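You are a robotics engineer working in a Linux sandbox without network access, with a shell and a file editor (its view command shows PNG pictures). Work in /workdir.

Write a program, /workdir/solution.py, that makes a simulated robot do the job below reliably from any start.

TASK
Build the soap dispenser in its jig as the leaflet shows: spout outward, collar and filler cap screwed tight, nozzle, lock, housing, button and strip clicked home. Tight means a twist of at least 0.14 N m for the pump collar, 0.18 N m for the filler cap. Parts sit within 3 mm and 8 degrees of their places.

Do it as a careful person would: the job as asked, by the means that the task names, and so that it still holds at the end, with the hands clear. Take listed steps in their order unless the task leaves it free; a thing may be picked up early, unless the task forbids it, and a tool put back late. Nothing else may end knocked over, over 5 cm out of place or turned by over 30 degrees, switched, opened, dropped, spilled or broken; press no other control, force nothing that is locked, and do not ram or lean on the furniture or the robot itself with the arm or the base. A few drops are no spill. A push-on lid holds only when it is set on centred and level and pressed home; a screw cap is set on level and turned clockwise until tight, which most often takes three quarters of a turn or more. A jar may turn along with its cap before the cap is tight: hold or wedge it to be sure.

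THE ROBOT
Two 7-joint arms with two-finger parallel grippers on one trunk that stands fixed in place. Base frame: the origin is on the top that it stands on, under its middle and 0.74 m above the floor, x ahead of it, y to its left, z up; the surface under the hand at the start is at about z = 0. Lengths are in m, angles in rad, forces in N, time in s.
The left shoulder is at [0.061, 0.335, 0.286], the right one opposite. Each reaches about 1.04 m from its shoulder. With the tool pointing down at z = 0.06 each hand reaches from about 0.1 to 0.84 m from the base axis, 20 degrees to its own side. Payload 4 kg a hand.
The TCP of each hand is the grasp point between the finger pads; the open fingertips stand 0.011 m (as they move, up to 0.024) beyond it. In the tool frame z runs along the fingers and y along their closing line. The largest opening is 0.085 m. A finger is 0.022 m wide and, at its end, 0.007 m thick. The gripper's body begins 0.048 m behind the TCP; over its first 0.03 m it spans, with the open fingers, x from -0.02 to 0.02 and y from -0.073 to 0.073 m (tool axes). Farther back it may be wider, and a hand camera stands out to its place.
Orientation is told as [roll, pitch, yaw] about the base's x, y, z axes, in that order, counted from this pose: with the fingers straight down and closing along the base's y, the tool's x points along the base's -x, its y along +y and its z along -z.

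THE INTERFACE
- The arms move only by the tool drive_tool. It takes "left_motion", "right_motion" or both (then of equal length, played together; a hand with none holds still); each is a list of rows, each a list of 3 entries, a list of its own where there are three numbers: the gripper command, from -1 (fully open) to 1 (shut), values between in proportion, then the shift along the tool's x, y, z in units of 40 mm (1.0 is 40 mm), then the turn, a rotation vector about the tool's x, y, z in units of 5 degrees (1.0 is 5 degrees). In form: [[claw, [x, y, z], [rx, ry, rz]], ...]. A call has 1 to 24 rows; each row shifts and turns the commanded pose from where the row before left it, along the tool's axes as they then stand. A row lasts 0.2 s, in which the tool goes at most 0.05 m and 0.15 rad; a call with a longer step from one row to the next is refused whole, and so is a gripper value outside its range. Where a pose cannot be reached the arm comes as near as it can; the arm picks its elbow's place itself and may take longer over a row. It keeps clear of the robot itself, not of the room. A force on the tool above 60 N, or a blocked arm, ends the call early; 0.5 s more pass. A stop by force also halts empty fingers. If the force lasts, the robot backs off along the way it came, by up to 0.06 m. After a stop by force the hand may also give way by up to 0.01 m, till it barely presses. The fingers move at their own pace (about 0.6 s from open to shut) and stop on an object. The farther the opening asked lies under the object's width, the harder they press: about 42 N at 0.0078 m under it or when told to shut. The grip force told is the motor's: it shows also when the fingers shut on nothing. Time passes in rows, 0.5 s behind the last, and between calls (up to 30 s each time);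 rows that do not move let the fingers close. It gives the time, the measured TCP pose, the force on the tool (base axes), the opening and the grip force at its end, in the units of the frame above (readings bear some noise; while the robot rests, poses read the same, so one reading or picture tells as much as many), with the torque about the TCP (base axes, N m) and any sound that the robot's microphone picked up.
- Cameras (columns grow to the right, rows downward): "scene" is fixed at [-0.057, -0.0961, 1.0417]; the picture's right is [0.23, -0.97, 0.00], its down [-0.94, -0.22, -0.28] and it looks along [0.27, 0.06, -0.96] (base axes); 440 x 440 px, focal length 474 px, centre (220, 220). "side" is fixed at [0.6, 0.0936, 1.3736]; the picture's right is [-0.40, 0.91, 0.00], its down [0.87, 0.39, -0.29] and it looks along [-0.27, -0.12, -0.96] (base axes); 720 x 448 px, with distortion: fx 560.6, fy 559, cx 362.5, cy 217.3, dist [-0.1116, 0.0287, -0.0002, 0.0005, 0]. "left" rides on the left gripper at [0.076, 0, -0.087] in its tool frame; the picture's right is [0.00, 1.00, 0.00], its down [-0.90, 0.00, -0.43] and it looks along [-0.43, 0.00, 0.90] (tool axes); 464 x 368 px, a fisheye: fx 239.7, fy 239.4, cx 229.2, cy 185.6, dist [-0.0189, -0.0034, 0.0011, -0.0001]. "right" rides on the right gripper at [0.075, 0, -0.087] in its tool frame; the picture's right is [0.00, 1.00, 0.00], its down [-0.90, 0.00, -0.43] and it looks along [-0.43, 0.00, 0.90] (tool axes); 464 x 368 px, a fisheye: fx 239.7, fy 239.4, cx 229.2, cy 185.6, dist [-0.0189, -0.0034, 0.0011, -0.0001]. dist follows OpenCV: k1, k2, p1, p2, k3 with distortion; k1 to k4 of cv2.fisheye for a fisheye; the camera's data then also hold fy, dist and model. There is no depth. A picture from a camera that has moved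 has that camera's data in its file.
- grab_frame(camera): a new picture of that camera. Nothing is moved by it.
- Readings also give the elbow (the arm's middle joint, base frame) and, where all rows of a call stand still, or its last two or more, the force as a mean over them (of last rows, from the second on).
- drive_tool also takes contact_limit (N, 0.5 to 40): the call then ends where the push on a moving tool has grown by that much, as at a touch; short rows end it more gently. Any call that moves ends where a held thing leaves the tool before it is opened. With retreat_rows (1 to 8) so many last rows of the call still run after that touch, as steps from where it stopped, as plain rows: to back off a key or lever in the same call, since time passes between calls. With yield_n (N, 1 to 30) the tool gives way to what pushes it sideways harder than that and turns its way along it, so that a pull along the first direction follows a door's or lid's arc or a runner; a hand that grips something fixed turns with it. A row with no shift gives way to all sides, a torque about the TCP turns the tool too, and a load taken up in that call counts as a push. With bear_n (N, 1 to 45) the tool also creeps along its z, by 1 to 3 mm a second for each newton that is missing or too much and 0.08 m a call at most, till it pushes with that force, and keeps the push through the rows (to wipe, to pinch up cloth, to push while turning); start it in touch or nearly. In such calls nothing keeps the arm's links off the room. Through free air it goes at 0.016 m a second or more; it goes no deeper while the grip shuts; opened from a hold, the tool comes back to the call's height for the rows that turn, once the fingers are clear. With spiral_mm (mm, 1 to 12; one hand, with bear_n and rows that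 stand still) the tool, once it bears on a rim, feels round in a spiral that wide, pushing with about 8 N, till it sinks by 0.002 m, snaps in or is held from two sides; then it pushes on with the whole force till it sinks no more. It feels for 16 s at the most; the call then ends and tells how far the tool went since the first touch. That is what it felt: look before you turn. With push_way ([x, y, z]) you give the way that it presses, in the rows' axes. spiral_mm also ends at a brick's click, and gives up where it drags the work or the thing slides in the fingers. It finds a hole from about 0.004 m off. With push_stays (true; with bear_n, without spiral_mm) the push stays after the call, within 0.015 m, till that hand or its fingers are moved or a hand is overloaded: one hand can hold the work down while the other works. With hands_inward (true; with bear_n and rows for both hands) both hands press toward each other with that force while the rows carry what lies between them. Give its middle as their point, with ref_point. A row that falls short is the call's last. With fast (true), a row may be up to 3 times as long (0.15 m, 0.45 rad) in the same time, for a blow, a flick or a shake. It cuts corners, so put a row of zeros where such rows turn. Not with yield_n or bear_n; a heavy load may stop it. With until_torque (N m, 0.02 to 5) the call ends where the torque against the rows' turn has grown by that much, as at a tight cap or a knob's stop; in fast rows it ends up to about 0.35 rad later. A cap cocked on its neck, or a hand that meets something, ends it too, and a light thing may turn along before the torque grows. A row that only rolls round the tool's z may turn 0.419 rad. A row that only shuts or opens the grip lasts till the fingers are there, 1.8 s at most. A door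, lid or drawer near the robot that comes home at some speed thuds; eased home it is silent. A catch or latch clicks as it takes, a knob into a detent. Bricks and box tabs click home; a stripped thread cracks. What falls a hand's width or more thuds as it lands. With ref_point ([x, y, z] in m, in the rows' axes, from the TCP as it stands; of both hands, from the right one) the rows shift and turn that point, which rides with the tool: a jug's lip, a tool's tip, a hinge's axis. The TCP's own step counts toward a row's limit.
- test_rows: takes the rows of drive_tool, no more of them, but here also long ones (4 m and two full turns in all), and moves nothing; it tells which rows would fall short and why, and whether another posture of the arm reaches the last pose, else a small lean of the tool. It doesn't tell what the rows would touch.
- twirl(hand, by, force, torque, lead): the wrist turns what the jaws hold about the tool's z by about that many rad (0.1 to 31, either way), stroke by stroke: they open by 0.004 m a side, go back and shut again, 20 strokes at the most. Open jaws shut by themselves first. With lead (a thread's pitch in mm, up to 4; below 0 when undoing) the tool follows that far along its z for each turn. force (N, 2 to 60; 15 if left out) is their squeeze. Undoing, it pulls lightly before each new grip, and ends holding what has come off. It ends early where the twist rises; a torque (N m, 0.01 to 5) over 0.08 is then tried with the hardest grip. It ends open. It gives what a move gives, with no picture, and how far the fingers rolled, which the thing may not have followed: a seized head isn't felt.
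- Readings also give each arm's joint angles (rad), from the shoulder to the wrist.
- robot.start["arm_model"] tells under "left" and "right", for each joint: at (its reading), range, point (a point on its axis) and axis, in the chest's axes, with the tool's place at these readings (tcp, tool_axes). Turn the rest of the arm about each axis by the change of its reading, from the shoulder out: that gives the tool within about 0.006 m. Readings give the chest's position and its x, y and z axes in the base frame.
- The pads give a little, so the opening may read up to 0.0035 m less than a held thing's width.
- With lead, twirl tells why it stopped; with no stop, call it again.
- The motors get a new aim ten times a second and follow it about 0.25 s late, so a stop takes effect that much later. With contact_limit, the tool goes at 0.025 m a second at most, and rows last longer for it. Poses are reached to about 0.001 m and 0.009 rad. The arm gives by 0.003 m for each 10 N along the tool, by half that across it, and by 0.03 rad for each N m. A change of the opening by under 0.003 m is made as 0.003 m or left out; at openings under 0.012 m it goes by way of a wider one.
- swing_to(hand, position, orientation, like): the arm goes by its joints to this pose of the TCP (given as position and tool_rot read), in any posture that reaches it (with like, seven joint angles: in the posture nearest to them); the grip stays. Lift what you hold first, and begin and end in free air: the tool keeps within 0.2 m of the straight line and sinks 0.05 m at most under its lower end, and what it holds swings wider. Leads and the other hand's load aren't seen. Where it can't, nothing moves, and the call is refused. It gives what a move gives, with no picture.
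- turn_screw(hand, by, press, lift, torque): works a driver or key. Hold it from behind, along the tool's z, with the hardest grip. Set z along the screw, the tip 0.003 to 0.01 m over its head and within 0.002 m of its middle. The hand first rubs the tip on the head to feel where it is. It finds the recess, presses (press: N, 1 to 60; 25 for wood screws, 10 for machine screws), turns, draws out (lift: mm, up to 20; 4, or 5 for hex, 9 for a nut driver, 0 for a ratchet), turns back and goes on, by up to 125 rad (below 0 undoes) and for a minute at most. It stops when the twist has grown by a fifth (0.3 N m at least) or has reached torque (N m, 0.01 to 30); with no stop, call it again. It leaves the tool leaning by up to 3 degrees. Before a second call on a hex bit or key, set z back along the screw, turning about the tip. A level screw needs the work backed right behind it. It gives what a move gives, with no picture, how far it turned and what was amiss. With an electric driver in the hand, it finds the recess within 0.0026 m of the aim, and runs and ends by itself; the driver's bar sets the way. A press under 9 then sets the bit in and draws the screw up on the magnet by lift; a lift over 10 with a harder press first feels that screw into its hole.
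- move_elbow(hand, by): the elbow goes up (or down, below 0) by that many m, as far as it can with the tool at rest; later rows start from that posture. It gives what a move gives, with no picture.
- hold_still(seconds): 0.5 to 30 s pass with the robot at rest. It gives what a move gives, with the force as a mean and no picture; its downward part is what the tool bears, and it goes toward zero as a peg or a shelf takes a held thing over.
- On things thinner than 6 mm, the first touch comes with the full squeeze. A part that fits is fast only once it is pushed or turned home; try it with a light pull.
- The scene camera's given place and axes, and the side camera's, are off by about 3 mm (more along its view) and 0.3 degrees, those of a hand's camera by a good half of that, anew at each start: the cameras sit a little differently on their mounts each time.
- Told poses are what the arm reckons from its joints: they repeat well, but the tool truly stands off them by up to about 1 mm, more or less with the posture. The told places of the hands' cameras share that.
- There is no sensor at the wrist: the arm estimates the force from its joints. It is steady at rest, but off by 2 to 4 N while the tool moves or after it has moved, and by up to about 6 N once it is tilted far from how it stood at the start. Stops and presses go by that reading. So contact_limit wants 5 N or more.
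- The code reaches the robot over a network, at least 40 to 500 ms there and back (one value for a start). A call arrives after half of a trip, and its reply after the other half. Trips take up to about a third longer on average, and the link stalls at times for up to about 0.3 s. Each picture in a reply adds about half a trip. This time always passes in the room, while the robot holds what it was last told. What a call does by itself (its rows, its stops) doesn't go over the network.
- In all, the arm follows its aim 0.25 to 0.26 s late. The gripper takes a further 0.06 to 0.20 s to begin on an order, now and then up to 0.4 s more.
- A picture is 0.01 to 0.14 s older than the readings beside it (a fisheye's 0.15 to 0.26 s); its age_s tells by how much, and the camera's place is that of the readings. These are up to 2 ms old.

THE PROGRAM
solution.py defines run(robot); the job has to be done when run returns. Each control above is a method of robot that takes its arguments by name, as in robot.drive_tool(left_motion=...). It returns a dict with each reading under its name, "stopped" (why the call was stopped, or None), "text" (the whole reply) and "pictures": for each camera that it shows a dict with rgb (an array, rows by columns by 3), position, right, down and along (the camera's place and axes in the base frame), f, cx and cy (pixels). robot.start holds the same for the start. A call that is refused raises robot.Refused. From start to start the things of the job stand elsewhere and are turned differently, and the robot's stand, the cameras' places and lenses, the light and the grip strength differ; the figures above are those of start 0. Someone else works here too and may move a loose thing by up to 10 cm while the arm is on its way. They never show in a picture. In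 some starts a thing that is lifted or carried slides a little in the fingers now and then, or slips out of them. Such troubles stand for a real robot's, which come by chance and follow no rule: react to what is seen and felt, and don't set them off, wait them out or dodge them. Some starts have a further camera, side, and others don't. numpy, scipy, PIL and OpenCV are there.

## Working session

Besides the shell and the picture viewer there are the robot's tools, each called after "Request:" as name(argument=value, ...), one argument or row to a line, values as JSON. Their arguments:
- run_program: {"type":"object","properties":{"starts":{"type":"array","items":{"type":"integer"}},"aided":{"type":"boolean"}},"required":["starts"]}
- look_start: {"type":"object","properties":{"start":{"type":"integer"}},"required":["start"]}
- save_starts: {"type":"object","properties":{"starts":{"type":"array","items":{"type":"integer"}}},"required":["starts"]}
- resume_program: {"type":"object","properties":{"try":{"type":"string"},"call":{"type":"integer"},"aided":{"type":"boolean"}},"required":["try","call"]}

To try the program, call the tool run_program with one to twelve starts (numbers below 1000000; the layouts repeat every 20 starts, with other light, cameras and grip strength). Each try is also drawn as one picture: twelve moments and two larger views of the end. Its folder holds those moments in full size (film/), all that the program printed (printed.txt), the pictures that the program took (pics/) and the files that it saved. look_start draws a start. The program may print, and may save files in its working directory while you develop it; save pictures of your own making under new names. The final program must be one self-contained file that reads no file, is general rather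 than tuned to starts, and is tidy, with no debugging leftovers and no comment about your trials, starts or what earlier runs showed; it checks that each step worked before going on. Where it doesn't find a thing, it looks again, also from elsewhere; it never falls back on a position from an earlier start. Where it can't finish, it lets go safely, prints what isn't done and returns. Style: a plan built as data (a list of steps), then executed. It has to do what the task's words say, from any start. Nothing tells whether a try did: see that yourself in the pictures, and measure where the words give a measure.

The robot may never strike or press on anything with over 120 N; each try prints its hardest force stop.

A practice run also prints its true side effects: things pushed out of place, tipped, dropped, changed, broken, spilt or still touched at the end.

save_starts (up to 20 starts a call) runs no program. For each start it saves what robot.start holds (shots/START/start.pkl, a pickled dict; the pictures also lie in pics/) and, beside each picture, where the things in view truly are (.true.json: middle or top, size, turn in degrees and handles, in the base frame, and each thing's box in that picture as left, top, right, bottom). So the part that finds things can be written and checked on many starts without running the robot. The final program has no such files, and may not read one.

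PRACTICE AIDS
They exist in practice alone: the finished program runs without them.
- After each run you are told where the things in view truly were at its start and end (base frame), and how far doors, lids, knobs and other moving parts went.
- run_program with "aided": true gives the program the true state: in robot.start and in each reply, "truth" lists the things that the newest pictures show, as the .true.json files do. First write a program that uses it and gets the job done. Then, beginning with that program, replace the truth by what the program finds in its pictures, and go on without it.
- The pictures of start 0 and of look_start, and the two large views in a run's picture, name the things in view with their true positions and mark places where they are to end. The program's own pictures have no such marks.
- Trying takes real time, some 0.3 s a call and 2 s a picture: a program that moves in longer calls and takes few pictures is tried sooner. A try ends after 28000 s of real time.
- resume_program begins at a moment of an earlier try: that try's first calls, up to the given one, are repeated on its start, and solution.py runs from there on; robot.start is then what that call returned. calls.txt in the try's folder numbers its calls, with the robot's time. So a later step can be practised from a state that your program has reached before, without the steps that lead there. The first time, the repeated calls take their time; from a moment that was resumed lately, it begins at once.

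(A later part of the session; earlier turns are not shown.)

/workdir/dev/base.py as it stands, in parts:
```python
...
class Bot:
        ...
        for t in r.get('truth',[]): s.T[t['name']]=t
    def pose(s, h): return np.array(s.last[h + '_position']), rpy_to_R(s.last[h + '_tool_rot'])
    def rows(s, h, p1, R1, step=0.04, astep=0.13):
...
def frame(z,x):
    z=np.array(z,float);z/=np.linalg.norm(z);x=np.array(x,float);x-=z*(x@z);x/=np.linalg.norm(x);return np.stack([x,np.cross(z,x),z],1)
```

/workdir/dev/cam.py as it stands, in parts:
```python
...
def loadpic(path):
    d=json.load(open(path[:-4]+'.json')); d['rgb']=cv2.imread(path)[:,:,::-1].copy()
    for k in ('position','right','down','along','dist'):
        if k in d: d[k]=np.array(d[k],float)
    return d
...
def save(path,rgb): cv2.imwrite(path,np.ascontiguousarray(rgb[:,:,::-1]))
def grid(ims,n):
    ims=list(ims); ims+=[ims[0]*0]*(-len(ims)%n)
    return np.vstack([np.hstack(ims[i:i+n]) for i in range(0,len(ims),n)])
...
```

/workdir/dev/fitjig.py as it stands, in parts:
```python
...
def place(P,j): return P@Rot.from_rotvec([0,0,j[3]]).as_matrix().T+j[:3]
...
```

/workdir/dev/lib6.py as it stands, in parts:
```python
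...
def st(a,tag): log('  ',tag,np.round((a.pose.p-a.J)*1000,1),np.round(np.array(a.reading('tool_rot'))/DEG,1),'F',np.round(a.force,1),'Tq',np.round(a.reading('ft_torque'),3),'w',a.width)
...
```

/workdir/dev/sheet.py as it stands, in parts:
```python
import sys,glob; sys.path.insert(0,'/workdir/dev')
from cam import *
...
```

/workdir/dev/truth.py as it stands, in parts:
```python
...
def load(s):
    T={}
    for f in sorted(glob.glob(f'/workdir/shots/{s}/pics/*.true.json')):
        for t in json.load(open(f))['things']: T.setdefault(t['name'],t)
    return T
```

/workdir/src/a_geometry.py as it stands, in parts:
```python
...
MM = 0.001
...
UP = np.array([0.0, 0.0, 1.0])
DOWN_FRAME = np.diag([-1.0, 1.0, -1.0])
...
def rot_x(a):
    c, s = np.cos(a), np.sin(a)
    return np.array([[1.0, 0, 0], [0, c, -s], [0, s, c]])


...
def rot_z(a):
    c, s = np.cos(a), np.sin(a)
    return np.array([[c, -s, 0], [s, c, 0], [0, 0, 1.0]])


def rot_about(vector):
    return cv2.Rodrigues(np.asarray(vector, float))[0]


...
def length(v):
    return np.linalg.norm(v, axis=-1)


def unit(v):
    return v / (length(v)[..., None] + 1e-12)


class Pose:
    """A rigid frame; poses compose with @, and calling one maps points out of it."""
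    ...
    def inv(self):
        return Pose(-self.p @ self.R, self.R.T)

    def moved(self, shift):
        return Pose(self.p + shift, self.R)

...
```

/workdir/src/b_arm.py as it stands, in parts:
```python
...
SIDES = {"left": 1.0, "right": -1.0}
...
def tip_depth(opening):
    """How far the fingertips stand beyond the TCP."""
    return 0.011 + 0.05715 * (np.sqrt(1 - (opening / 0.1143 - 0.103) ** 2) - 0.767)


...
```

View /workdir/pics/t.png

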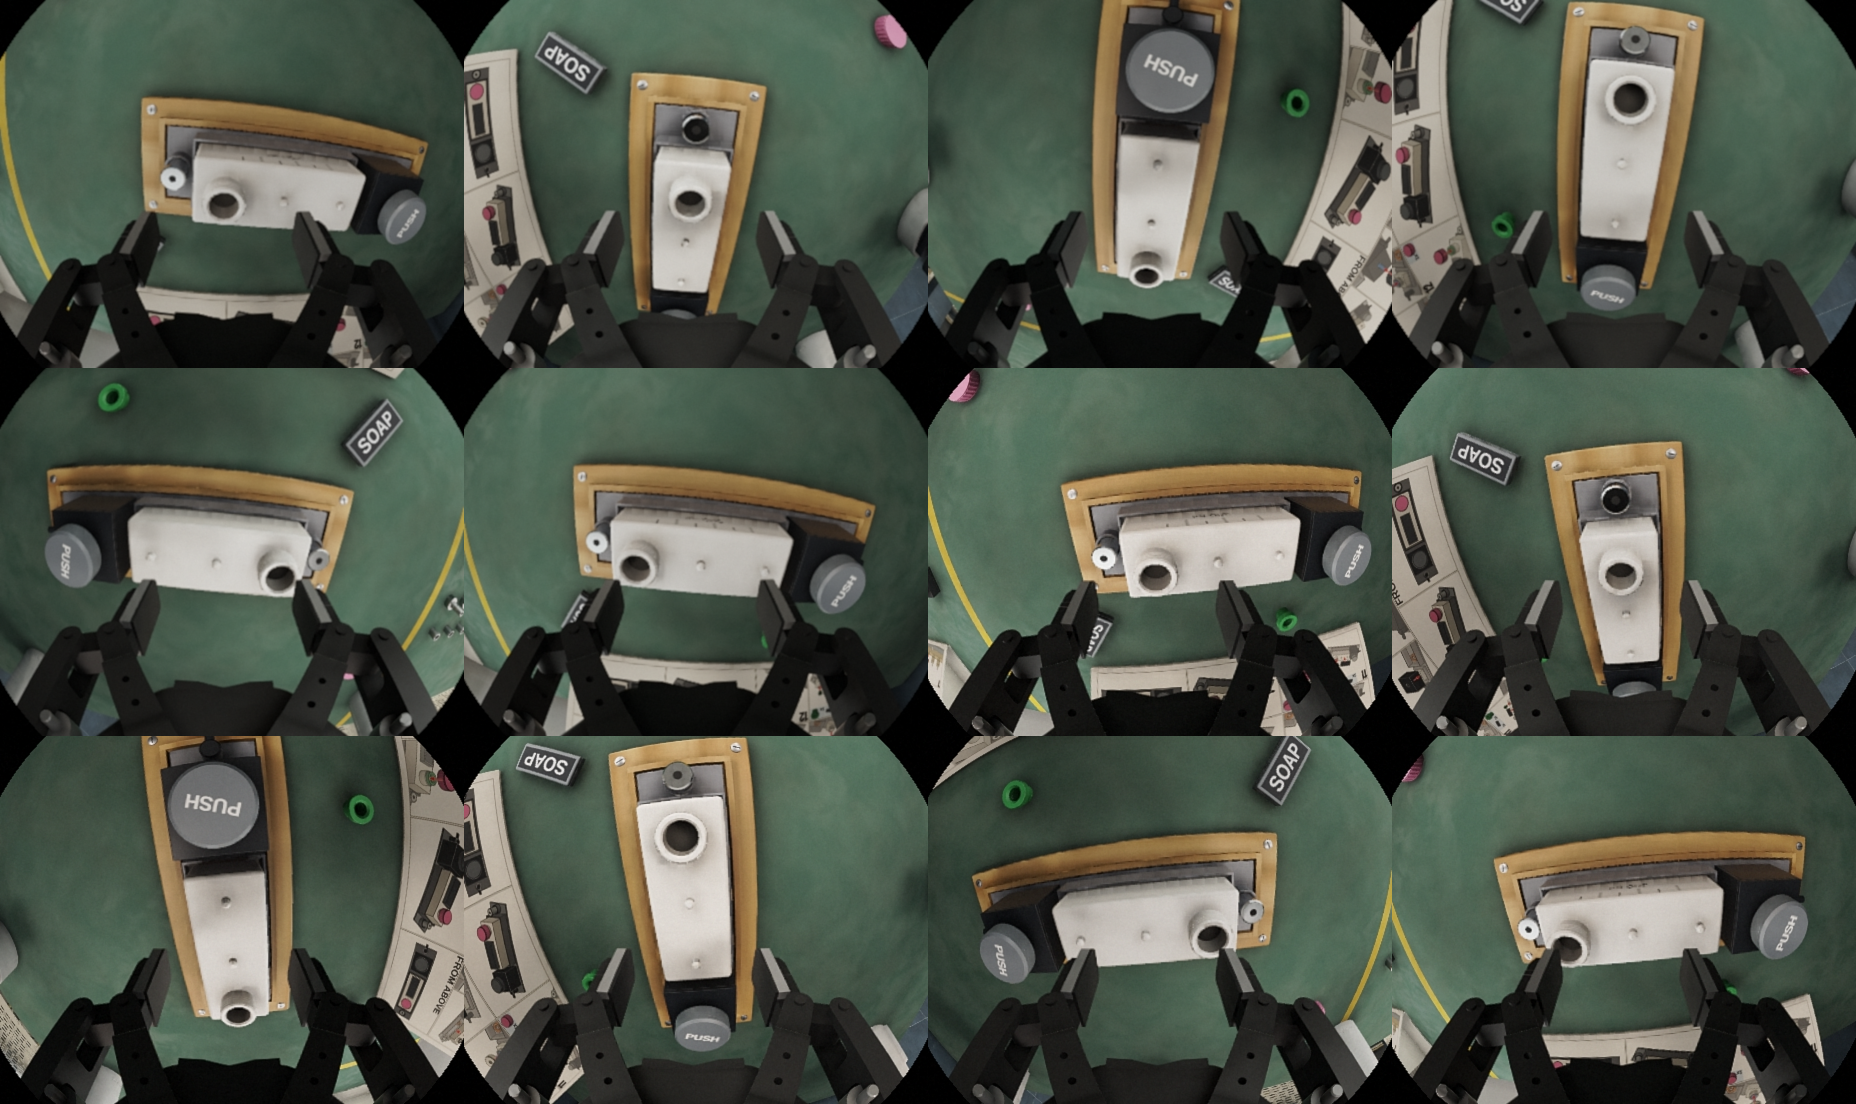

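```bash
cd /workdir && ls runs/014*/pics/*.png | sed 's/.*\///; s/.png//' | tr '\n' ' '; python3 - <<'E'
import sys,glob; sys.path.insert(0,'dev')
from cam import *
fs=sorted(glob.glob('runs/014*/pics/*.png'))[5:]
ims=[]
for f in fs:
    im=cv2.resize(cv2.imread(f)[120:290,144:314,::-1],None,fx=1.8,fy=1.8,interpolation=cv2.INTER_CUBIC); im=(255*(im/255.)**0.8).astype(np.uint8)
    cv2.putText(im,f.split('/')[-1][:-4],(5,15),0,0.5,(255,255,0)); ims.append(im)
save('pics/t.png',grid(ims[:30],5))
E
```

```text
107_left 110_left 114_left 118_left 122_left 127_left 134_left 136_left 145_left 149_left 155_left 162_left 164_left 175_left 179_left 186_right 193_right 195_right 205_right 208_right 215_left 221_left 223_left 233_left 236_left 240_left 247_left 249_left 260_left 264_left 270_right 276_right 278_right 300_right 306_right 
```

View /workdir/pics/t.png

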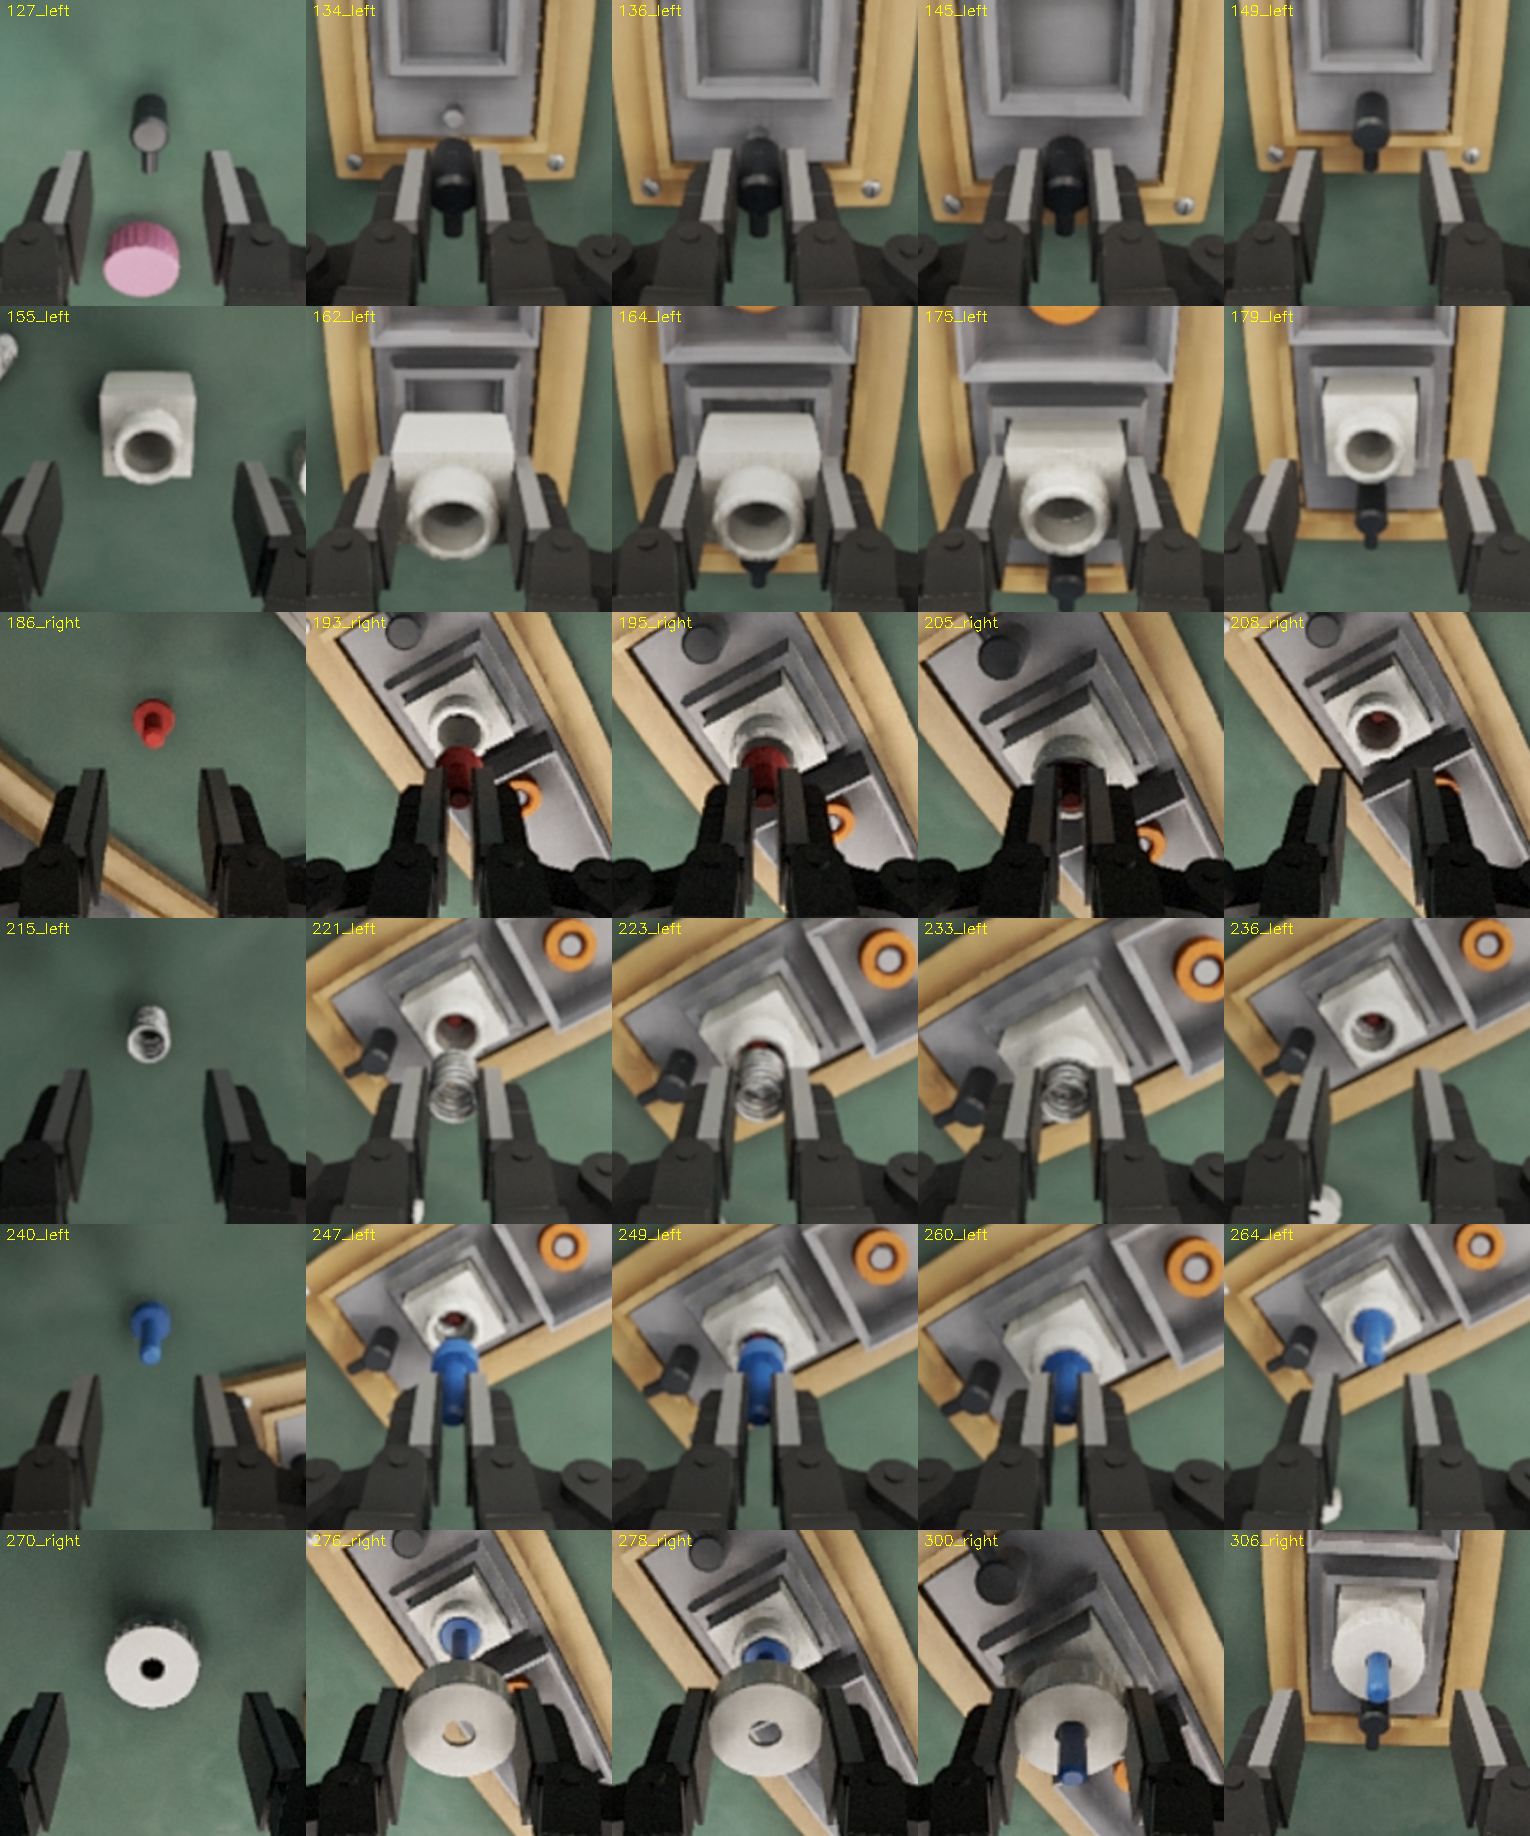

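```bash
cd /workdir && cat > src/d_shapes.py <<'E'


# ---------------------------------------------------------------- shapes

CORNERS = np.array([(1, 1), (-1, 1), (-1, -1), (1, -1)])


class Solid:
    """A section of (radius, height) corners, in mm, swept round an axis or round a rectangle."""
    GRAIN = 0.1 * MM

    def __init__(self, section, at=(0, 0, 0), box=None, turn=None):
        self.section = np.array(section, float) * MM
        self.pose = Pose(np.array(at, float) * MM, turn)
        self.box = None if box is None else np.array(box, float) * MM
        half = self.section[:, 0].max() + (np.zeros(2) if box is None else self.box)
        self.low = np.r_[-half, self.section[:, 1].min()]
        self.high = np.r_[half, self.section[:, 1].max()]
        cells = np.round((self.section - [0, self.low[2]]) / self.GRAIN).astype(np.int32) + [0, 4]
        cells[cells[:, 0] == 0, 0] = -9
        filled = np.zeros(cells.max(0)[::-1] + 4, np.uint8)
        cv2.fillPoly(filled, [cells], 1)
        self.filled = cv2.erode(filled, np.ones((5, 5), np.uint8)) > 0

    def contains(self, points):
        x, y, z = np.moveaxis(points, -1, 0)
        radius = np.hypot(x, y) if self.box is None else np.maximum(abs(x) - self.box[0], abs(y) - self.box[1])
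        rows, columns = self.filled.shape
        return self.filled[np.clip((z - self.low[2]) / self.GRAIN + 4.5, 0, rows - 1).astype(int),
                           np.clip(radius / self.GRAIN + 0.5, 0, columns - 1).astype(int)]

    def hides(self, points, eye):
        way = eye - points + 1e-9
        a, b = (self.low - points) / way, (self.high - points) / way
        enter, leave = np.minimum(a, b).max(1).clip(0, 1), np.maximum(a, b).min(1).clip(0, 1)
        hit = enter < leave
        shares = enter[hit, None] + (leave - enter)[hit, None] * np.linspace(0, 1, 40) ** 1.5
        hit[hit] = self.contains(points[hit, None] + shares[..., None] * way[hit, None]).any(1)
        return hit

    def ring(self, radius, height, count=20):
        if self.box is not None:
            return np.c_[CORNERS * (self.box + radius), np.full(4, height)]
        angles = np.arange(count) * 2 * np.pi / count
        return np.stack([radius * np.cos(angles), radius * np.sin(angles), np.full(count, height)], 1)

    def hulls(self):
        """Point sets whose convex hulls together cover the solid."""
        return [self.pose(np.vstack([self.ring(*a), self.ring(*b)]))
                for a, b in zip(self.section, self.section[1:]) if b[1] > a[1]]

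    def edges(self, eye, gap):
        """Points on the creases, and on the outline as seen from eye, with their directions."""
        found = []

        def line(a, b):
            count = int(length(b - a) / gap + 0.3)
            shares = (np.arange(count)[:, None] + 0.5) / max(count, 1)
            found.append((a + shares * (b - a), np.tile(unit(b - a), (count, 1))))

        for (r, z), (r2, z2) in zip(self.section, np.roll(self.section, -1, 0)):
            if r == 0:
                continue
            if self.box is not None:
                here, there = self.ring(r, z), self.ring(r2, z2)
                for k in range(4):
                    line(here[k], here[k - 1])
                    if z != z2:
                        line(here[k], there[k])
                continue
            points = self.ring(r, z, max(10, int(2 * np.pi * r / gap)))
            found.append((points, unit(np.cross(UP, points))))
            cosine = (r + (eye[2] - z) * (r2 - r) / (z2 - z)) / length(eye[:2]) if z2 > z else 1.0
            for side in (-1, 1) if abs(cosine) < 1 else ():
                out = rot_z(np.arctan2(eye[1], eye[0]) + side * np.arccos(cosine))[:, 0]
                line(out * r + UP * z, out * r2 + UP * z2)
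        return np.vstack([f[0] for f in found]), np.vstack([f[1] for f in found])


def post(radius, low, high, bore=0.0, **where):
    return Solid([(bore, low), (radius, low), (radius, high), (bore, high)], **where)


def brick(half_x, half_y, low, high, at=(0, 0, 0)):
    least = min(half_x, half_y)
    return post(least, low, high, at=at, box=(half_x - least, half_y - least))


class Shape:
    """Solids that move together."""

    def __init__(self, *solids):
        self.solids = solids
        self.hulls = [hull for solid in solids for hull in solid.hulls()]
        self.points = np.vstack(self.hulls)
        self.low, self.high = self.points.min(0), self.points.max(0)
        self.middle = (self.low + self.high) / 2

    def contains(self, points):
        return np.any([solid.contains(solid.pose.inv()(points)) for solid in self.solids], 0)

    def hides(self, points, eye):
        frames = [solid.pose.inv() for solid in self.solids]
        return np.any([solid.hides(frame(points), frame(eye)) for solid, frame in zip(self.solids, frames)], 0)

    def edges(self, eye, gap):
        found = [(solid.pose, *solid.edges(solid.pose.inv()(eye), gap)) for solid in self.solids]
        return np.vstack([pose(p) for pose, p, _ in found]), np.vstack([t @ pose.R.T for pose, _, t in found])


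def finger_shape(opening):
    """What the hand's own camera sees of the hand, in the tool frame."""
    y, tip = opening / 2 / MM, tip_depth(opening) / MM
    pieces = [(11, 3.6, tip - 38, tip, y + 3.6), (7.5, 3.5, tip - 38, tip - 6, y + 10.2),
              (14, 12, tip - 62, tip - 37, y + 11), (19, 40, tip - 75, tip - 48, y + 37)]
    return Shape(brick(38, 45, -100, -72),
                 *[brick(dx, dy, low, high, (0, side * at, 0)) for dx, dy, low, high, at in pieces for side in (-1, 1)])
E
cat > src/e_camera.py <<'E'


# ---------------------------------------------------------------- cameras and edge fitting

class View:
    """A picture of a hand's camera. Its mount is the correction of the camera's told place."""

    def __init__(self, picture, tool, opening, mount):
        self.image = picture["rgb"].astype(np.float32)
        self.told = Pose(picture["position"], np.stack([picture[k] for k in ("right", "down", "along")], 1))
        self.focal = np.array([picture["f"], picture["fy"]])
        self.centre = np.array([picture["cx"], picture["cy"]])
        self.bend = np.r_[np.array(picture["dist"])[::-1], 1.0]
        self.size = np.array(self.image.shape[1::-1])
        self.tool, self.opening = tool, opening
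        self.set_mount(mount)

    def set_mount(self, mount):
        self.pose = self.told @ mount
        hand = self.outline(finger_shape(self.opening), self.tool)
        lit = np.zeros_like(hand)
        cv2.circle(lit, tuple(self.centre.astype(int).tolist()), int(0.99 * self.focal[0]), 1, -1)
        self.open = cv2.erode(lit & ~hand, np.ones((5, 5), np.uint8), borderValue=0) > 0

    def lens(self, points):
        """Pixels of points that are given in the camera's frame."""
        aside = np.hypot(points[..., 0], points[..., 1]) + 1e-12
        angle = np.arctan2(aside, points[..., 2]).clip(0, 1.7)
        scale = angle * np.polyval(self.bend, angle ** 2) / aside
        return self.centre + self.focal * points[..., :2] * scale[..., None]

    def project(self, points):
        return self.lens(self.pose.inv()(points))

    def ground(self, pixels, height=0.0):
        """Where the rays through pixels meet a level plane."""
        flat = (np.asarray(pixels, float) - self.centre) / self.focal
        angle = bent = length(flat)
        for _ in range(4):
            angle = bent / np.polyval(self.bend, angle ** 2)
        rays = np.concatenate([unit(flat) * np.sin(angle)[..., None], np.cos(angle)[..., None]], -1) @ self.pose.R.T
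        return self.pose.p + rays * ((height - self.pose.p[2]) / np.minimum(rays[..., 2:], -0.02))

    def lookup(self, picture, pixels):
        column, row = np.moveaxis(np.clip(np.round(pixels), 0, self.size - 1).astype(int), -1, 0)
        return picture[row, column]

    def sees(self, points):
        return self.lookup(self.open, self.project(points))

    def outline(self, shape, pose):
        """The pixels that a shape covers."""
        mask = np.zeros(self.image.shape[:2], np.uint8)
        for hull in shape.hulls:
            if len(hull) == 8:
                hull = (hull[:, None, None] + np.linspace(0, 1, 6)[:, None] * (hull[None] - hull[:, None])[:, :, None])
            pixels = np.round(self.project(pose(hull.reshape(-1, 3))) * 8).astype(np.int32)
            cv2.fillConvexPoly(mask, cv2.convexHull(pixels), 1, cv2.LINE_8, 3)
        return mask

    def pixel_size(self, point):
        return length(point - self.pose.p) / self.focal[0]


class Tracing:
    """The edges that a group of shapes should show in one view, kept in the group's frame."""

    def __init__(self, view, frame, members, others=(), spacing=3.0):
        self.view = view
        eye, found = view.pose.p, []
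        placed = [(shape, frame @ pose) for shape, pose in members]
        for shape, pose in placed:
            points, ways = shape.edges(pose.inv()(eye), spacing * view.pixel_size(pose(shape.middle)))
            found.append((pose(points), ways @ pose.R.T))
        points, ways = np.vstack([f[0] for f in found]), np.vstack([f[1] for f in found])
        shown = view.sees(points)
        for shape, pose in placed + list(others):
            shown[shown] = ~shape.hides(pose.inv()(points[shown]), pose.inv()(eye))
        self.points, self.ways = frame.inv()(points[shown]), ways[shown] @ frame.R
        self.trust = np.ones(len(self.points))

    def contrast(self, seen_as, reach):
        """Each point's pixel, the edge's normal, and the contrast along it in steps of half a pixel."""
        pixels = self.view.lens(seen_as(self.points))
        along = unit(self.view.lens(seen_as(self.points + 1e-4 * self.ways)) - pixels)
        normal = along[:, ::-1] * [-1, 1]
        steps = np.arange(-2 * reach - 1, 2 * reach + 2)[None, :, None] / 2
        colours = sum(cv2.remap(self.view.image, (pixels[:, None] + steps * normal[:, None] + k * along[:, None])
                                .astype(np.float32), None, cv2.INTER_CUBIC) for k in (-1, 0, 1)) / 3
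        return pixels, normal, length(colours[:, 2:] - colours[:, :-2])

    def match(self, seen_as, reach):
        """The nearest clear edge for each point: its pixel, the normal, and a weight."""
        pixels, normal, contrast = self.contrast(seen_as, reach + 1)
        inner = contrast[:, 1:-1]
        offsets = np.arange(-2 * reach - 1, 2 * reach + 2) / 2
        merit = (inner >= contrast[:, 2:]) * (inner > contrast[:, :-2]) * inner / (1 + (1.5 * offsets / reach) ** 2)
        rows, best = np.arange(len(pixels)), merit.argmax(1)
        before, peak, after = (contrast[rows, best + k] for k in range(3))
        offset = offsets[best] + 0.5 * np.clip(0.5 * (before - after) / (before - 2 * peak + after - 1e-9), -1, 1)
        weight = (merit.max(1) > 0) * peak ** 2 / (peak ** 2 + EDGE_CONTRAST ** 2) * self.trust
        return pixels + offset[:, None] * normal, normal, weight


EDGE_CONTRAST = 10.0


@dataclass
class Fit:
    """The values found, their spread, and the share of the expected edges that the pictures bear out."""
    values: np.ndarray
    spread: np.ndarray
    support: float
    count: int


def edge_slopes(tracing, seen_as, values, normal):
    """The pixels at these values, and how far each value moves them along the normals."""
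    def pixels(v):
        return tracing.view.lens(seen_as(v)(tracing.points))

    here = pixels(values)
    return here, np.stack([((pixels(values + step) - here) * normal).sum(1) * 1e5
                           for step in np.eye(len(values)) * 1e-5], 1)


def search_edges(tracing, seen_as, spans):
    """The values, within their spans round zero, at which the most edges meet contrast."""
    zero = np.zeros(len(spans))
    _, slopes = edge_slopes(tracing, seen_as, zero, tracing.contrast(seen_as(zero), 0)[1])
    travel = np.percentile(abs(slopes), 90, axis=0) * spans
    reach = int(min(40, travel.sum() + 2))
    contrast = tracing.contrast(seen_as(zero), reach)[2]
    crest = np.maximum(contrast - 0.7 * cv2.blur(contrast, (11, 1)), 0)
    merit = crest / (crest + 0.6 * EDGE_CONTRAST) * tracing.trust[:, None]
    axes = [np.linspace(-span, span, 2 * int(min(pixels, 14)) + 1) if pixels >= 1 else [0.0]
            for span, pixels in zip(spans, travel)]
    trials = np.array(list(product(*axes)))
    some = np.arange(0, len(merit), 1 + len(merit) // 300)
    columns = np.clip(np.round(2 * (reach + trials @ slopes[some].T)), 0, 4 * reach).astype(int)
    return trials[merit[some, columns].sum(1).argmax()]


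def fit_edges(tracings, spreads, values, reaches=(2, 2, 1)):
    """Least squares for values that place each tracing in its camera's frame; they are expected near zero."""
    stiffness = np.diag((0.6 / np.array(spreads)) ** 2)
    for reach in reaches:
        matches = [tracing.match(seen_as(values), reach) for tracing, seen_as in tracings]
        misses, slopes = [], []
        for (tracing, seen_as), (target, normal, _) in zip(tracings, matches):
            pixels, slope = edge_slopes(tracing, seen_as, values, normal)
            misses.append(((target - pixels) * normal).sum(1))
            slopes.append(slope)
        miss, slope = np.concatenate(misses), np.vstack(slopes)
        strength, change = np.concatenate([m[2] for m in matches]), np.zeros(len(values))
        for width in (1.0, 0.7, 0.5, 0.5):
            weight = strength / (1 + ((miss - slope @ change) / (width * reach ** 0.5)) ** 2)
            firmness = slope.T @ (slope * weight[:, None]) + stiffness
            change = np.linalg.solve(firmness, slope.T @ (weight * miss) - stiffness @ values)
        values = values + change
    met = strength * np.exp(-((miss - slope @ change) / 0.9) ** 2)
    return Fit(values, 0.6 * np.sqrt(np.diag(np.linalg.inv(firmness))),
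               met.sum() / sum(t.trust.sum() for t, _ in tracings), len(miss))
E
cat > src/f_parts.py <<'E'


# ---------------------------------------------------------------- the kit, in mm, each part on its own underside

BOARD = Shape(brick(56, 150, 0, 10), Solid([(34.7, 10), (39.7, 10), (39.7, 16), (34.7, 16)], box=(0, 92)),
              *[post(3.9, 10, 11.5, at=(46 * i, 140.4 * j, 0)) for i, j in CORNERS])
PLATE = Shape(brick(33, 125, 10, 14),
              Solid([(25.5, 14), (29.7, 14), (29.7, 37.4), (27.9, 37.4), (25.5, 33)], (0, -32.35, 0), (0, 37.6)),
              brick(25.5, 3, 14, 24, (0, -77, 0)),
              Solid([(17.4, 14), (26, 14), (26, 19.8), (23.2, 26.2), (19.25, 26.2), (17.4, 21.8)], (0, 70.3, 0), (0, 0)),
              Solid([(8.1, 14), (11.4, 14), (11.4, 26.6), (8.9, 26.6), (8.1, 24.5)], (0, -113.4, 0)),
              Solid([(0, 14), (3.8, 14), (3.8, 21.5), (3.1, 23), (0, 23)], (0, 112.8, 0)),
              Solid([(0, 14), (5.6, 14), (5.6, 21), (5.0, 22), (0, 22)], (0, 9.6, 0)))
SHAPES = {
    "tank seal": Shape(post(11.6, 0, 10, 6.0)),
    "lock barrel": Shape(Solid([(0, 0), (7.9, 0), (7.9, 26), (9.9, 26), (9.9, 32), (2.7, 32), (2.7, 26), (0, 26)])),
    "soap nozzle": Shape(Solid([(4, 0), (7.4, 0), (7.4, 25), (0, 25), (0, 10), (4, 10)]),
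                         post(3.6, 0, 19, at=(0, 0, 19), turn=rot_x(-np.pi / 2))),
    "pump body": Shape(brick(17, 17, 0, 27), post(12.3, 27, 40, 9)),
    "check valve": Shape(Solid([(0, 0), (8.25, 0), (8.25, 3), (4, 3), (4, 21), (0, 21)])),
    "pump spring": Shape(post(8, 0, 21, 6.2)),
    "blue piston": Shape(Solid([(0, 0), (8.25, 0), (8.25, 10), (4, 10), (4, 39), (0, 39)])),
    "pump collar": Shape(Solid([(13, 0), (16.6, 0), (16.6, 14), (4.5, 14), (4.5, 11), (13, 11)])),
    "pump housing": Shape(brick(29, 29, 0, 48), post(5, 47.5, 48.3)),
    "push button": Shape(Solid([(4.3, 0), (22, 0), (22, 15), (0, 15), (0, 10), (4.3, 10)])),
    "soap tank": Shape(brick(25, 62.5, 0, 40), post(13.5, 40, 56, 9.3, at=(0, -41, 0)),
                       post(2.5, 40, 46, at=(0, 0, 0)), post(2.5, 40, 46, at=(0, 45, 0))),
    "front strip": Shape(brick(14, 36, 0, 11)),
    "filler sieve": Shape(Solid([(0, 0), (8.7, 0), (8.7, 14), (12.4, 14), (12.4, 21), (7, 21), (7, 3), (0, 3)])),
    "filler cap": Shape(Solid([(14.5, 0), (17.8, 0), (17.8, 18), (0, 18), (0, 15), (14.5, 15)])),
}
E
cat > dev/vis.py <<'E'
import glob,json,os,sys
sys.path.insert(0,'/workdir/dev')
for _f in sorted(glob.glob('/workdir/src/*.py')): exec(compile(open(_f).read(),_f,'exec'))
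from cam import loadpic,save,grid
np.set_printoptions(suppress=True,precision=2,linewidth=170)
def nominal(hand):
    d=loadpic(f'/workdir/shots/18/pics/000_{hand}.png'); import pickle; st=pickle.load(open('/workdir/shots/18/start.pkl','rb'))
    tool=Pose(st[hand+'_position'],Rotation.from_euler('xyz',st[hand+'_tool_rot']).as_matrix()@DOWN_FRAME)
    return tool.inv()@Pose(d['position'],np.stack([d[k] for k in('right','down','along')],1))
NOM={h:nominal(h) for h in SIDES}
def pic(run,n): return glob.glob('/workdir/runs/%03d*/pics/%03d_[lr]*.png'%(run,n))[0]
def view(f,opening=0.085,mount=None):
    d=loadpic(f); h='left' if 'left' in f[-10:] else 'right'
    told=Pose(d['position'],np.stack([d[k] for k in('right','down','along')],1))
    v=View(d,told@NOM[h].inv(),opening,(mount or {}).get(h,Pose())); v.hand=h; v.name=f.split('/')[-3][:3]+'/'+f.split('/')[-1][:-4]; return v
def draw(v,pix,k=3,crop=None,col=None):
    im=cv2.resize((255*(v.image/255)**0.8).astype(np.uint8),None,fx=k,fy=k,interpolation=cv2.INTER_CUBIC)
    m=cv2.resize(v.open.astype(np.uint8),None,fx=k,fy=k,interpolation=cv2.INTER_NEAREST); im[cv2.morphologyEx(m,cv2.MORPH_GRADIENT,np.ones((2,2),np.uint8))>0]=(0,200,255)
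    for j,u in enumerate(pix): cv2.circle(im,(int(round((u[0]+.5)*k-.5)),int(round((u[1]+.5)*k-.5))),1,(255,0,0) if col is None else col[j],-1)
    if crop is not None:
        c,r=crop; im=cv2.getRectSubPix(im,(int(2*r*k),int(2*r*k)),(float(int(c[0]*k)),float(int(c[1]*k))))
    cv2.putText(im,getattr(v,'name',''),(4,12),0,0.45,(255,255,0)); return im
def twist(x): return Pose(x[:3],rot_about(x[3:6]))
def level(P,x): return Pose(P.p+[x[0],x[1],0],rot_z(x[2])@P.R)
E
cat > /tmp/t.py <<'E'
exec(open('/workdir/dev/vis.py').read()); import time,pickle
J=Pose([0.366,0.03,0]); M={}
for h in SIDES:
    fs=[f for f in sorted(glob.glob('runs/006*/pics/*_%s.png'%h))[1:]]
    vs=[view(f) for f in fs]; vs=[v for v in vs if length(v.tool.p[:2]-J.p[:2])<0.13 and v.tool.p[2]<0.2 and v.tool.R[2,2]<-0.9]; print(h,len(vs))
    t0=time.time(); trs=[]; init=[]
    for v in vs:
        t=Tracing(v,J,[(BOARD,Pose()),(PLATE,Pose())]); f=lambda x,v=v: v.pose.inv()@level(J,x)
        x=search_edges(t,f,np.array([0.007,0.007,0.02])); r=fit_edges([(t,f)],[.01,.01,.05],x); print(v.name,r.values*1e3,round(r.support,2),r.count); init.append(r.values); trs.append(t)
    n=len(vs)
    def mk(k,v,plate): return lambda x: (v.told@twist(x)).inv()@level(level(J,x[6:9]),x[9:12]*plate).moved(x[12+3*k:15+3*k])
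    T=[]
    for k,v in enumerate(vs):
        T+=[(Tracing(v,J,[(BOARD,Pose())],[(PLATE,J)]),mk(k,v,0)),(Tracing(v,J,[(PLATE,Pose())],[(BOARD,J)]),mk(k,v,1))]
    x=np.r_[np.zeros(12),np.concatenate([[*i[:2],0] for i in init])]
    r=fit_edges(T,[.004]*3+[.01]*3+[.02,.02,.05,.001,.001,.005]+[.0004]*(3*n),x,(3,2,2,1)); print(r.values*1e3,r.support,time.time()-t0); M[h]=twist(r.values)
    ims=[draw(v,np.vstack([t.view.lens(f(r.values)(t.points)) for t,f in T[2*k:2*k+2]]),2) for k,v in enumerate(vs[:2])]
    save('pics/t_%s.png'%h,grid(ims,2))
pickle.dump({h:(M[h].p,M[h].R) for h in M},open('dev/m18.pkl','wb'))
E
python3 /tmp/t.py
```

```text
left 16
006/005_left [-3.69 -0.76  0.99] 0.42 2172
006/007_left [ 0.07 -1.04  1.66] 0.43 2199
006/010_left [ 1.82 -0.99 -1.78] 0.47 2128
006/012_left [ 1.96  1.84 -3.8 ] 0.46 2196
006/015_left [ 1.86  3.38 -2.63] 0.45 2203
006/017_left [-0.93 -0.41 -3.91] 0.43 2196
006/020_left [-2.79  2.4   0.66] 0.45 2150
006/024_left [ 0.22  5.1  -0.41] 0.44 2405
006/026_left [0.11 4.38 0.28] 0.44 3150
006/028_left [ 0.51  1.19 -0.62] 0.43 2483
006/032_left [ 0.42 -1.47 -1.85] 0.38 1405
006/034_left [ 1.22 -2.67 -1.08] 0.39 2291
006/036_left [ 0.92 -2.99 -0.47] 0.41 1791
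006/040_left [-1.77  1.   -0.44] 0.41 2351
006/042_left [-1.18  1.07 -3.34] 0.38 3164
006/044_left [-0.61 -1.67 -2.1 ] 0.4 2524
[ 1.55  1.52 -3.17 -3.21  1.82 -1.64 -0.33 -0.14  0.83 -0.12 -0.04 -0.48 -0.85 -0.68 -0.76  0.58 -0.2  -0.42 -0.05 -0.42 -0.49  0.15 -0.   -0.53  0.08 -0.26 -0.4  -0.64
 -0.72 -0.46 -0.35 -1.   -0.06  0.12  1.65  0.09 -0.18  0.16  0.11 -0.09 -1.01 -0.94 -0.13 -0.57 -0.27  0.76  0.29  0.5   0.64 -0.61 -0.08 -0.35  2.58  3.12 -0.15  1.24
  1.05  0.47 -0.45 -0.51] 0.6129528766126028 2.911572217941284
right 16
006/067_right [ 0.   -0.75  2.74] 0.58 2211
006/069_right [0.28 0.45 3.12] 0.67 2111
006/072_right [0.87 0.69 3.38] 0.65 2153
006/074_right [1.74 0.78 4.01] 0.68 2196
006/077_right [2.21 0.55 2.66] 0.64 2173
006/079_right [2.05 0.79 2.23] 0.68 2198
006/082_right [ 1.58 -0.37  2.81] 0.64 2137
006/086_right [2.05 0.85 2.77] 0.68 2423
006/088_right [1.04 0.5  2.22] 0.68 3164
006/090_right [ 2.22 -0.11  0.56] 0.61 2462
006/094_right [0.81 1.48 2.21] 0.56 1419
006/096_right [1.39 0.95 1.99] 0.53 2415
006/098_right [2.21 0.94 2.07] 0.58 1561
006/102_right [ 0.26 -0.64  2.09] 0.47 2386
006/104_right [ 0.74 -0.81  2.24] 0.72 3193
006/106_right [-0.33  0.21  3.77] 0.66 2531
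[ 0.47  0.28 -0.84 -3.84 -1.21  3.73  1.34  0.2  -0.94 -0.08 -0.09 -0.56  0.27 -0.21 -0.87 -0.01 -0.09 -0.06 -0.12 -0.34 -0.32 -0.14 -0.21 -0.14 -0.25  0.07 -0.36 -0.15
  1.   -0.01  0.02  0.37 -0.32  0.09  0.41  1.43 -0.69 -0.01  0.76  0.67 -0.67 -0.08  0.27  0.44 -0.28  0.5   0.28 -0.07  1.06  0.04 -0.01 -0.67 -0.93 -1.   -0.15 -0.55
  1.04 -0.69  0.39  0.29] 0.7175334997756568 2.822925090789795
```

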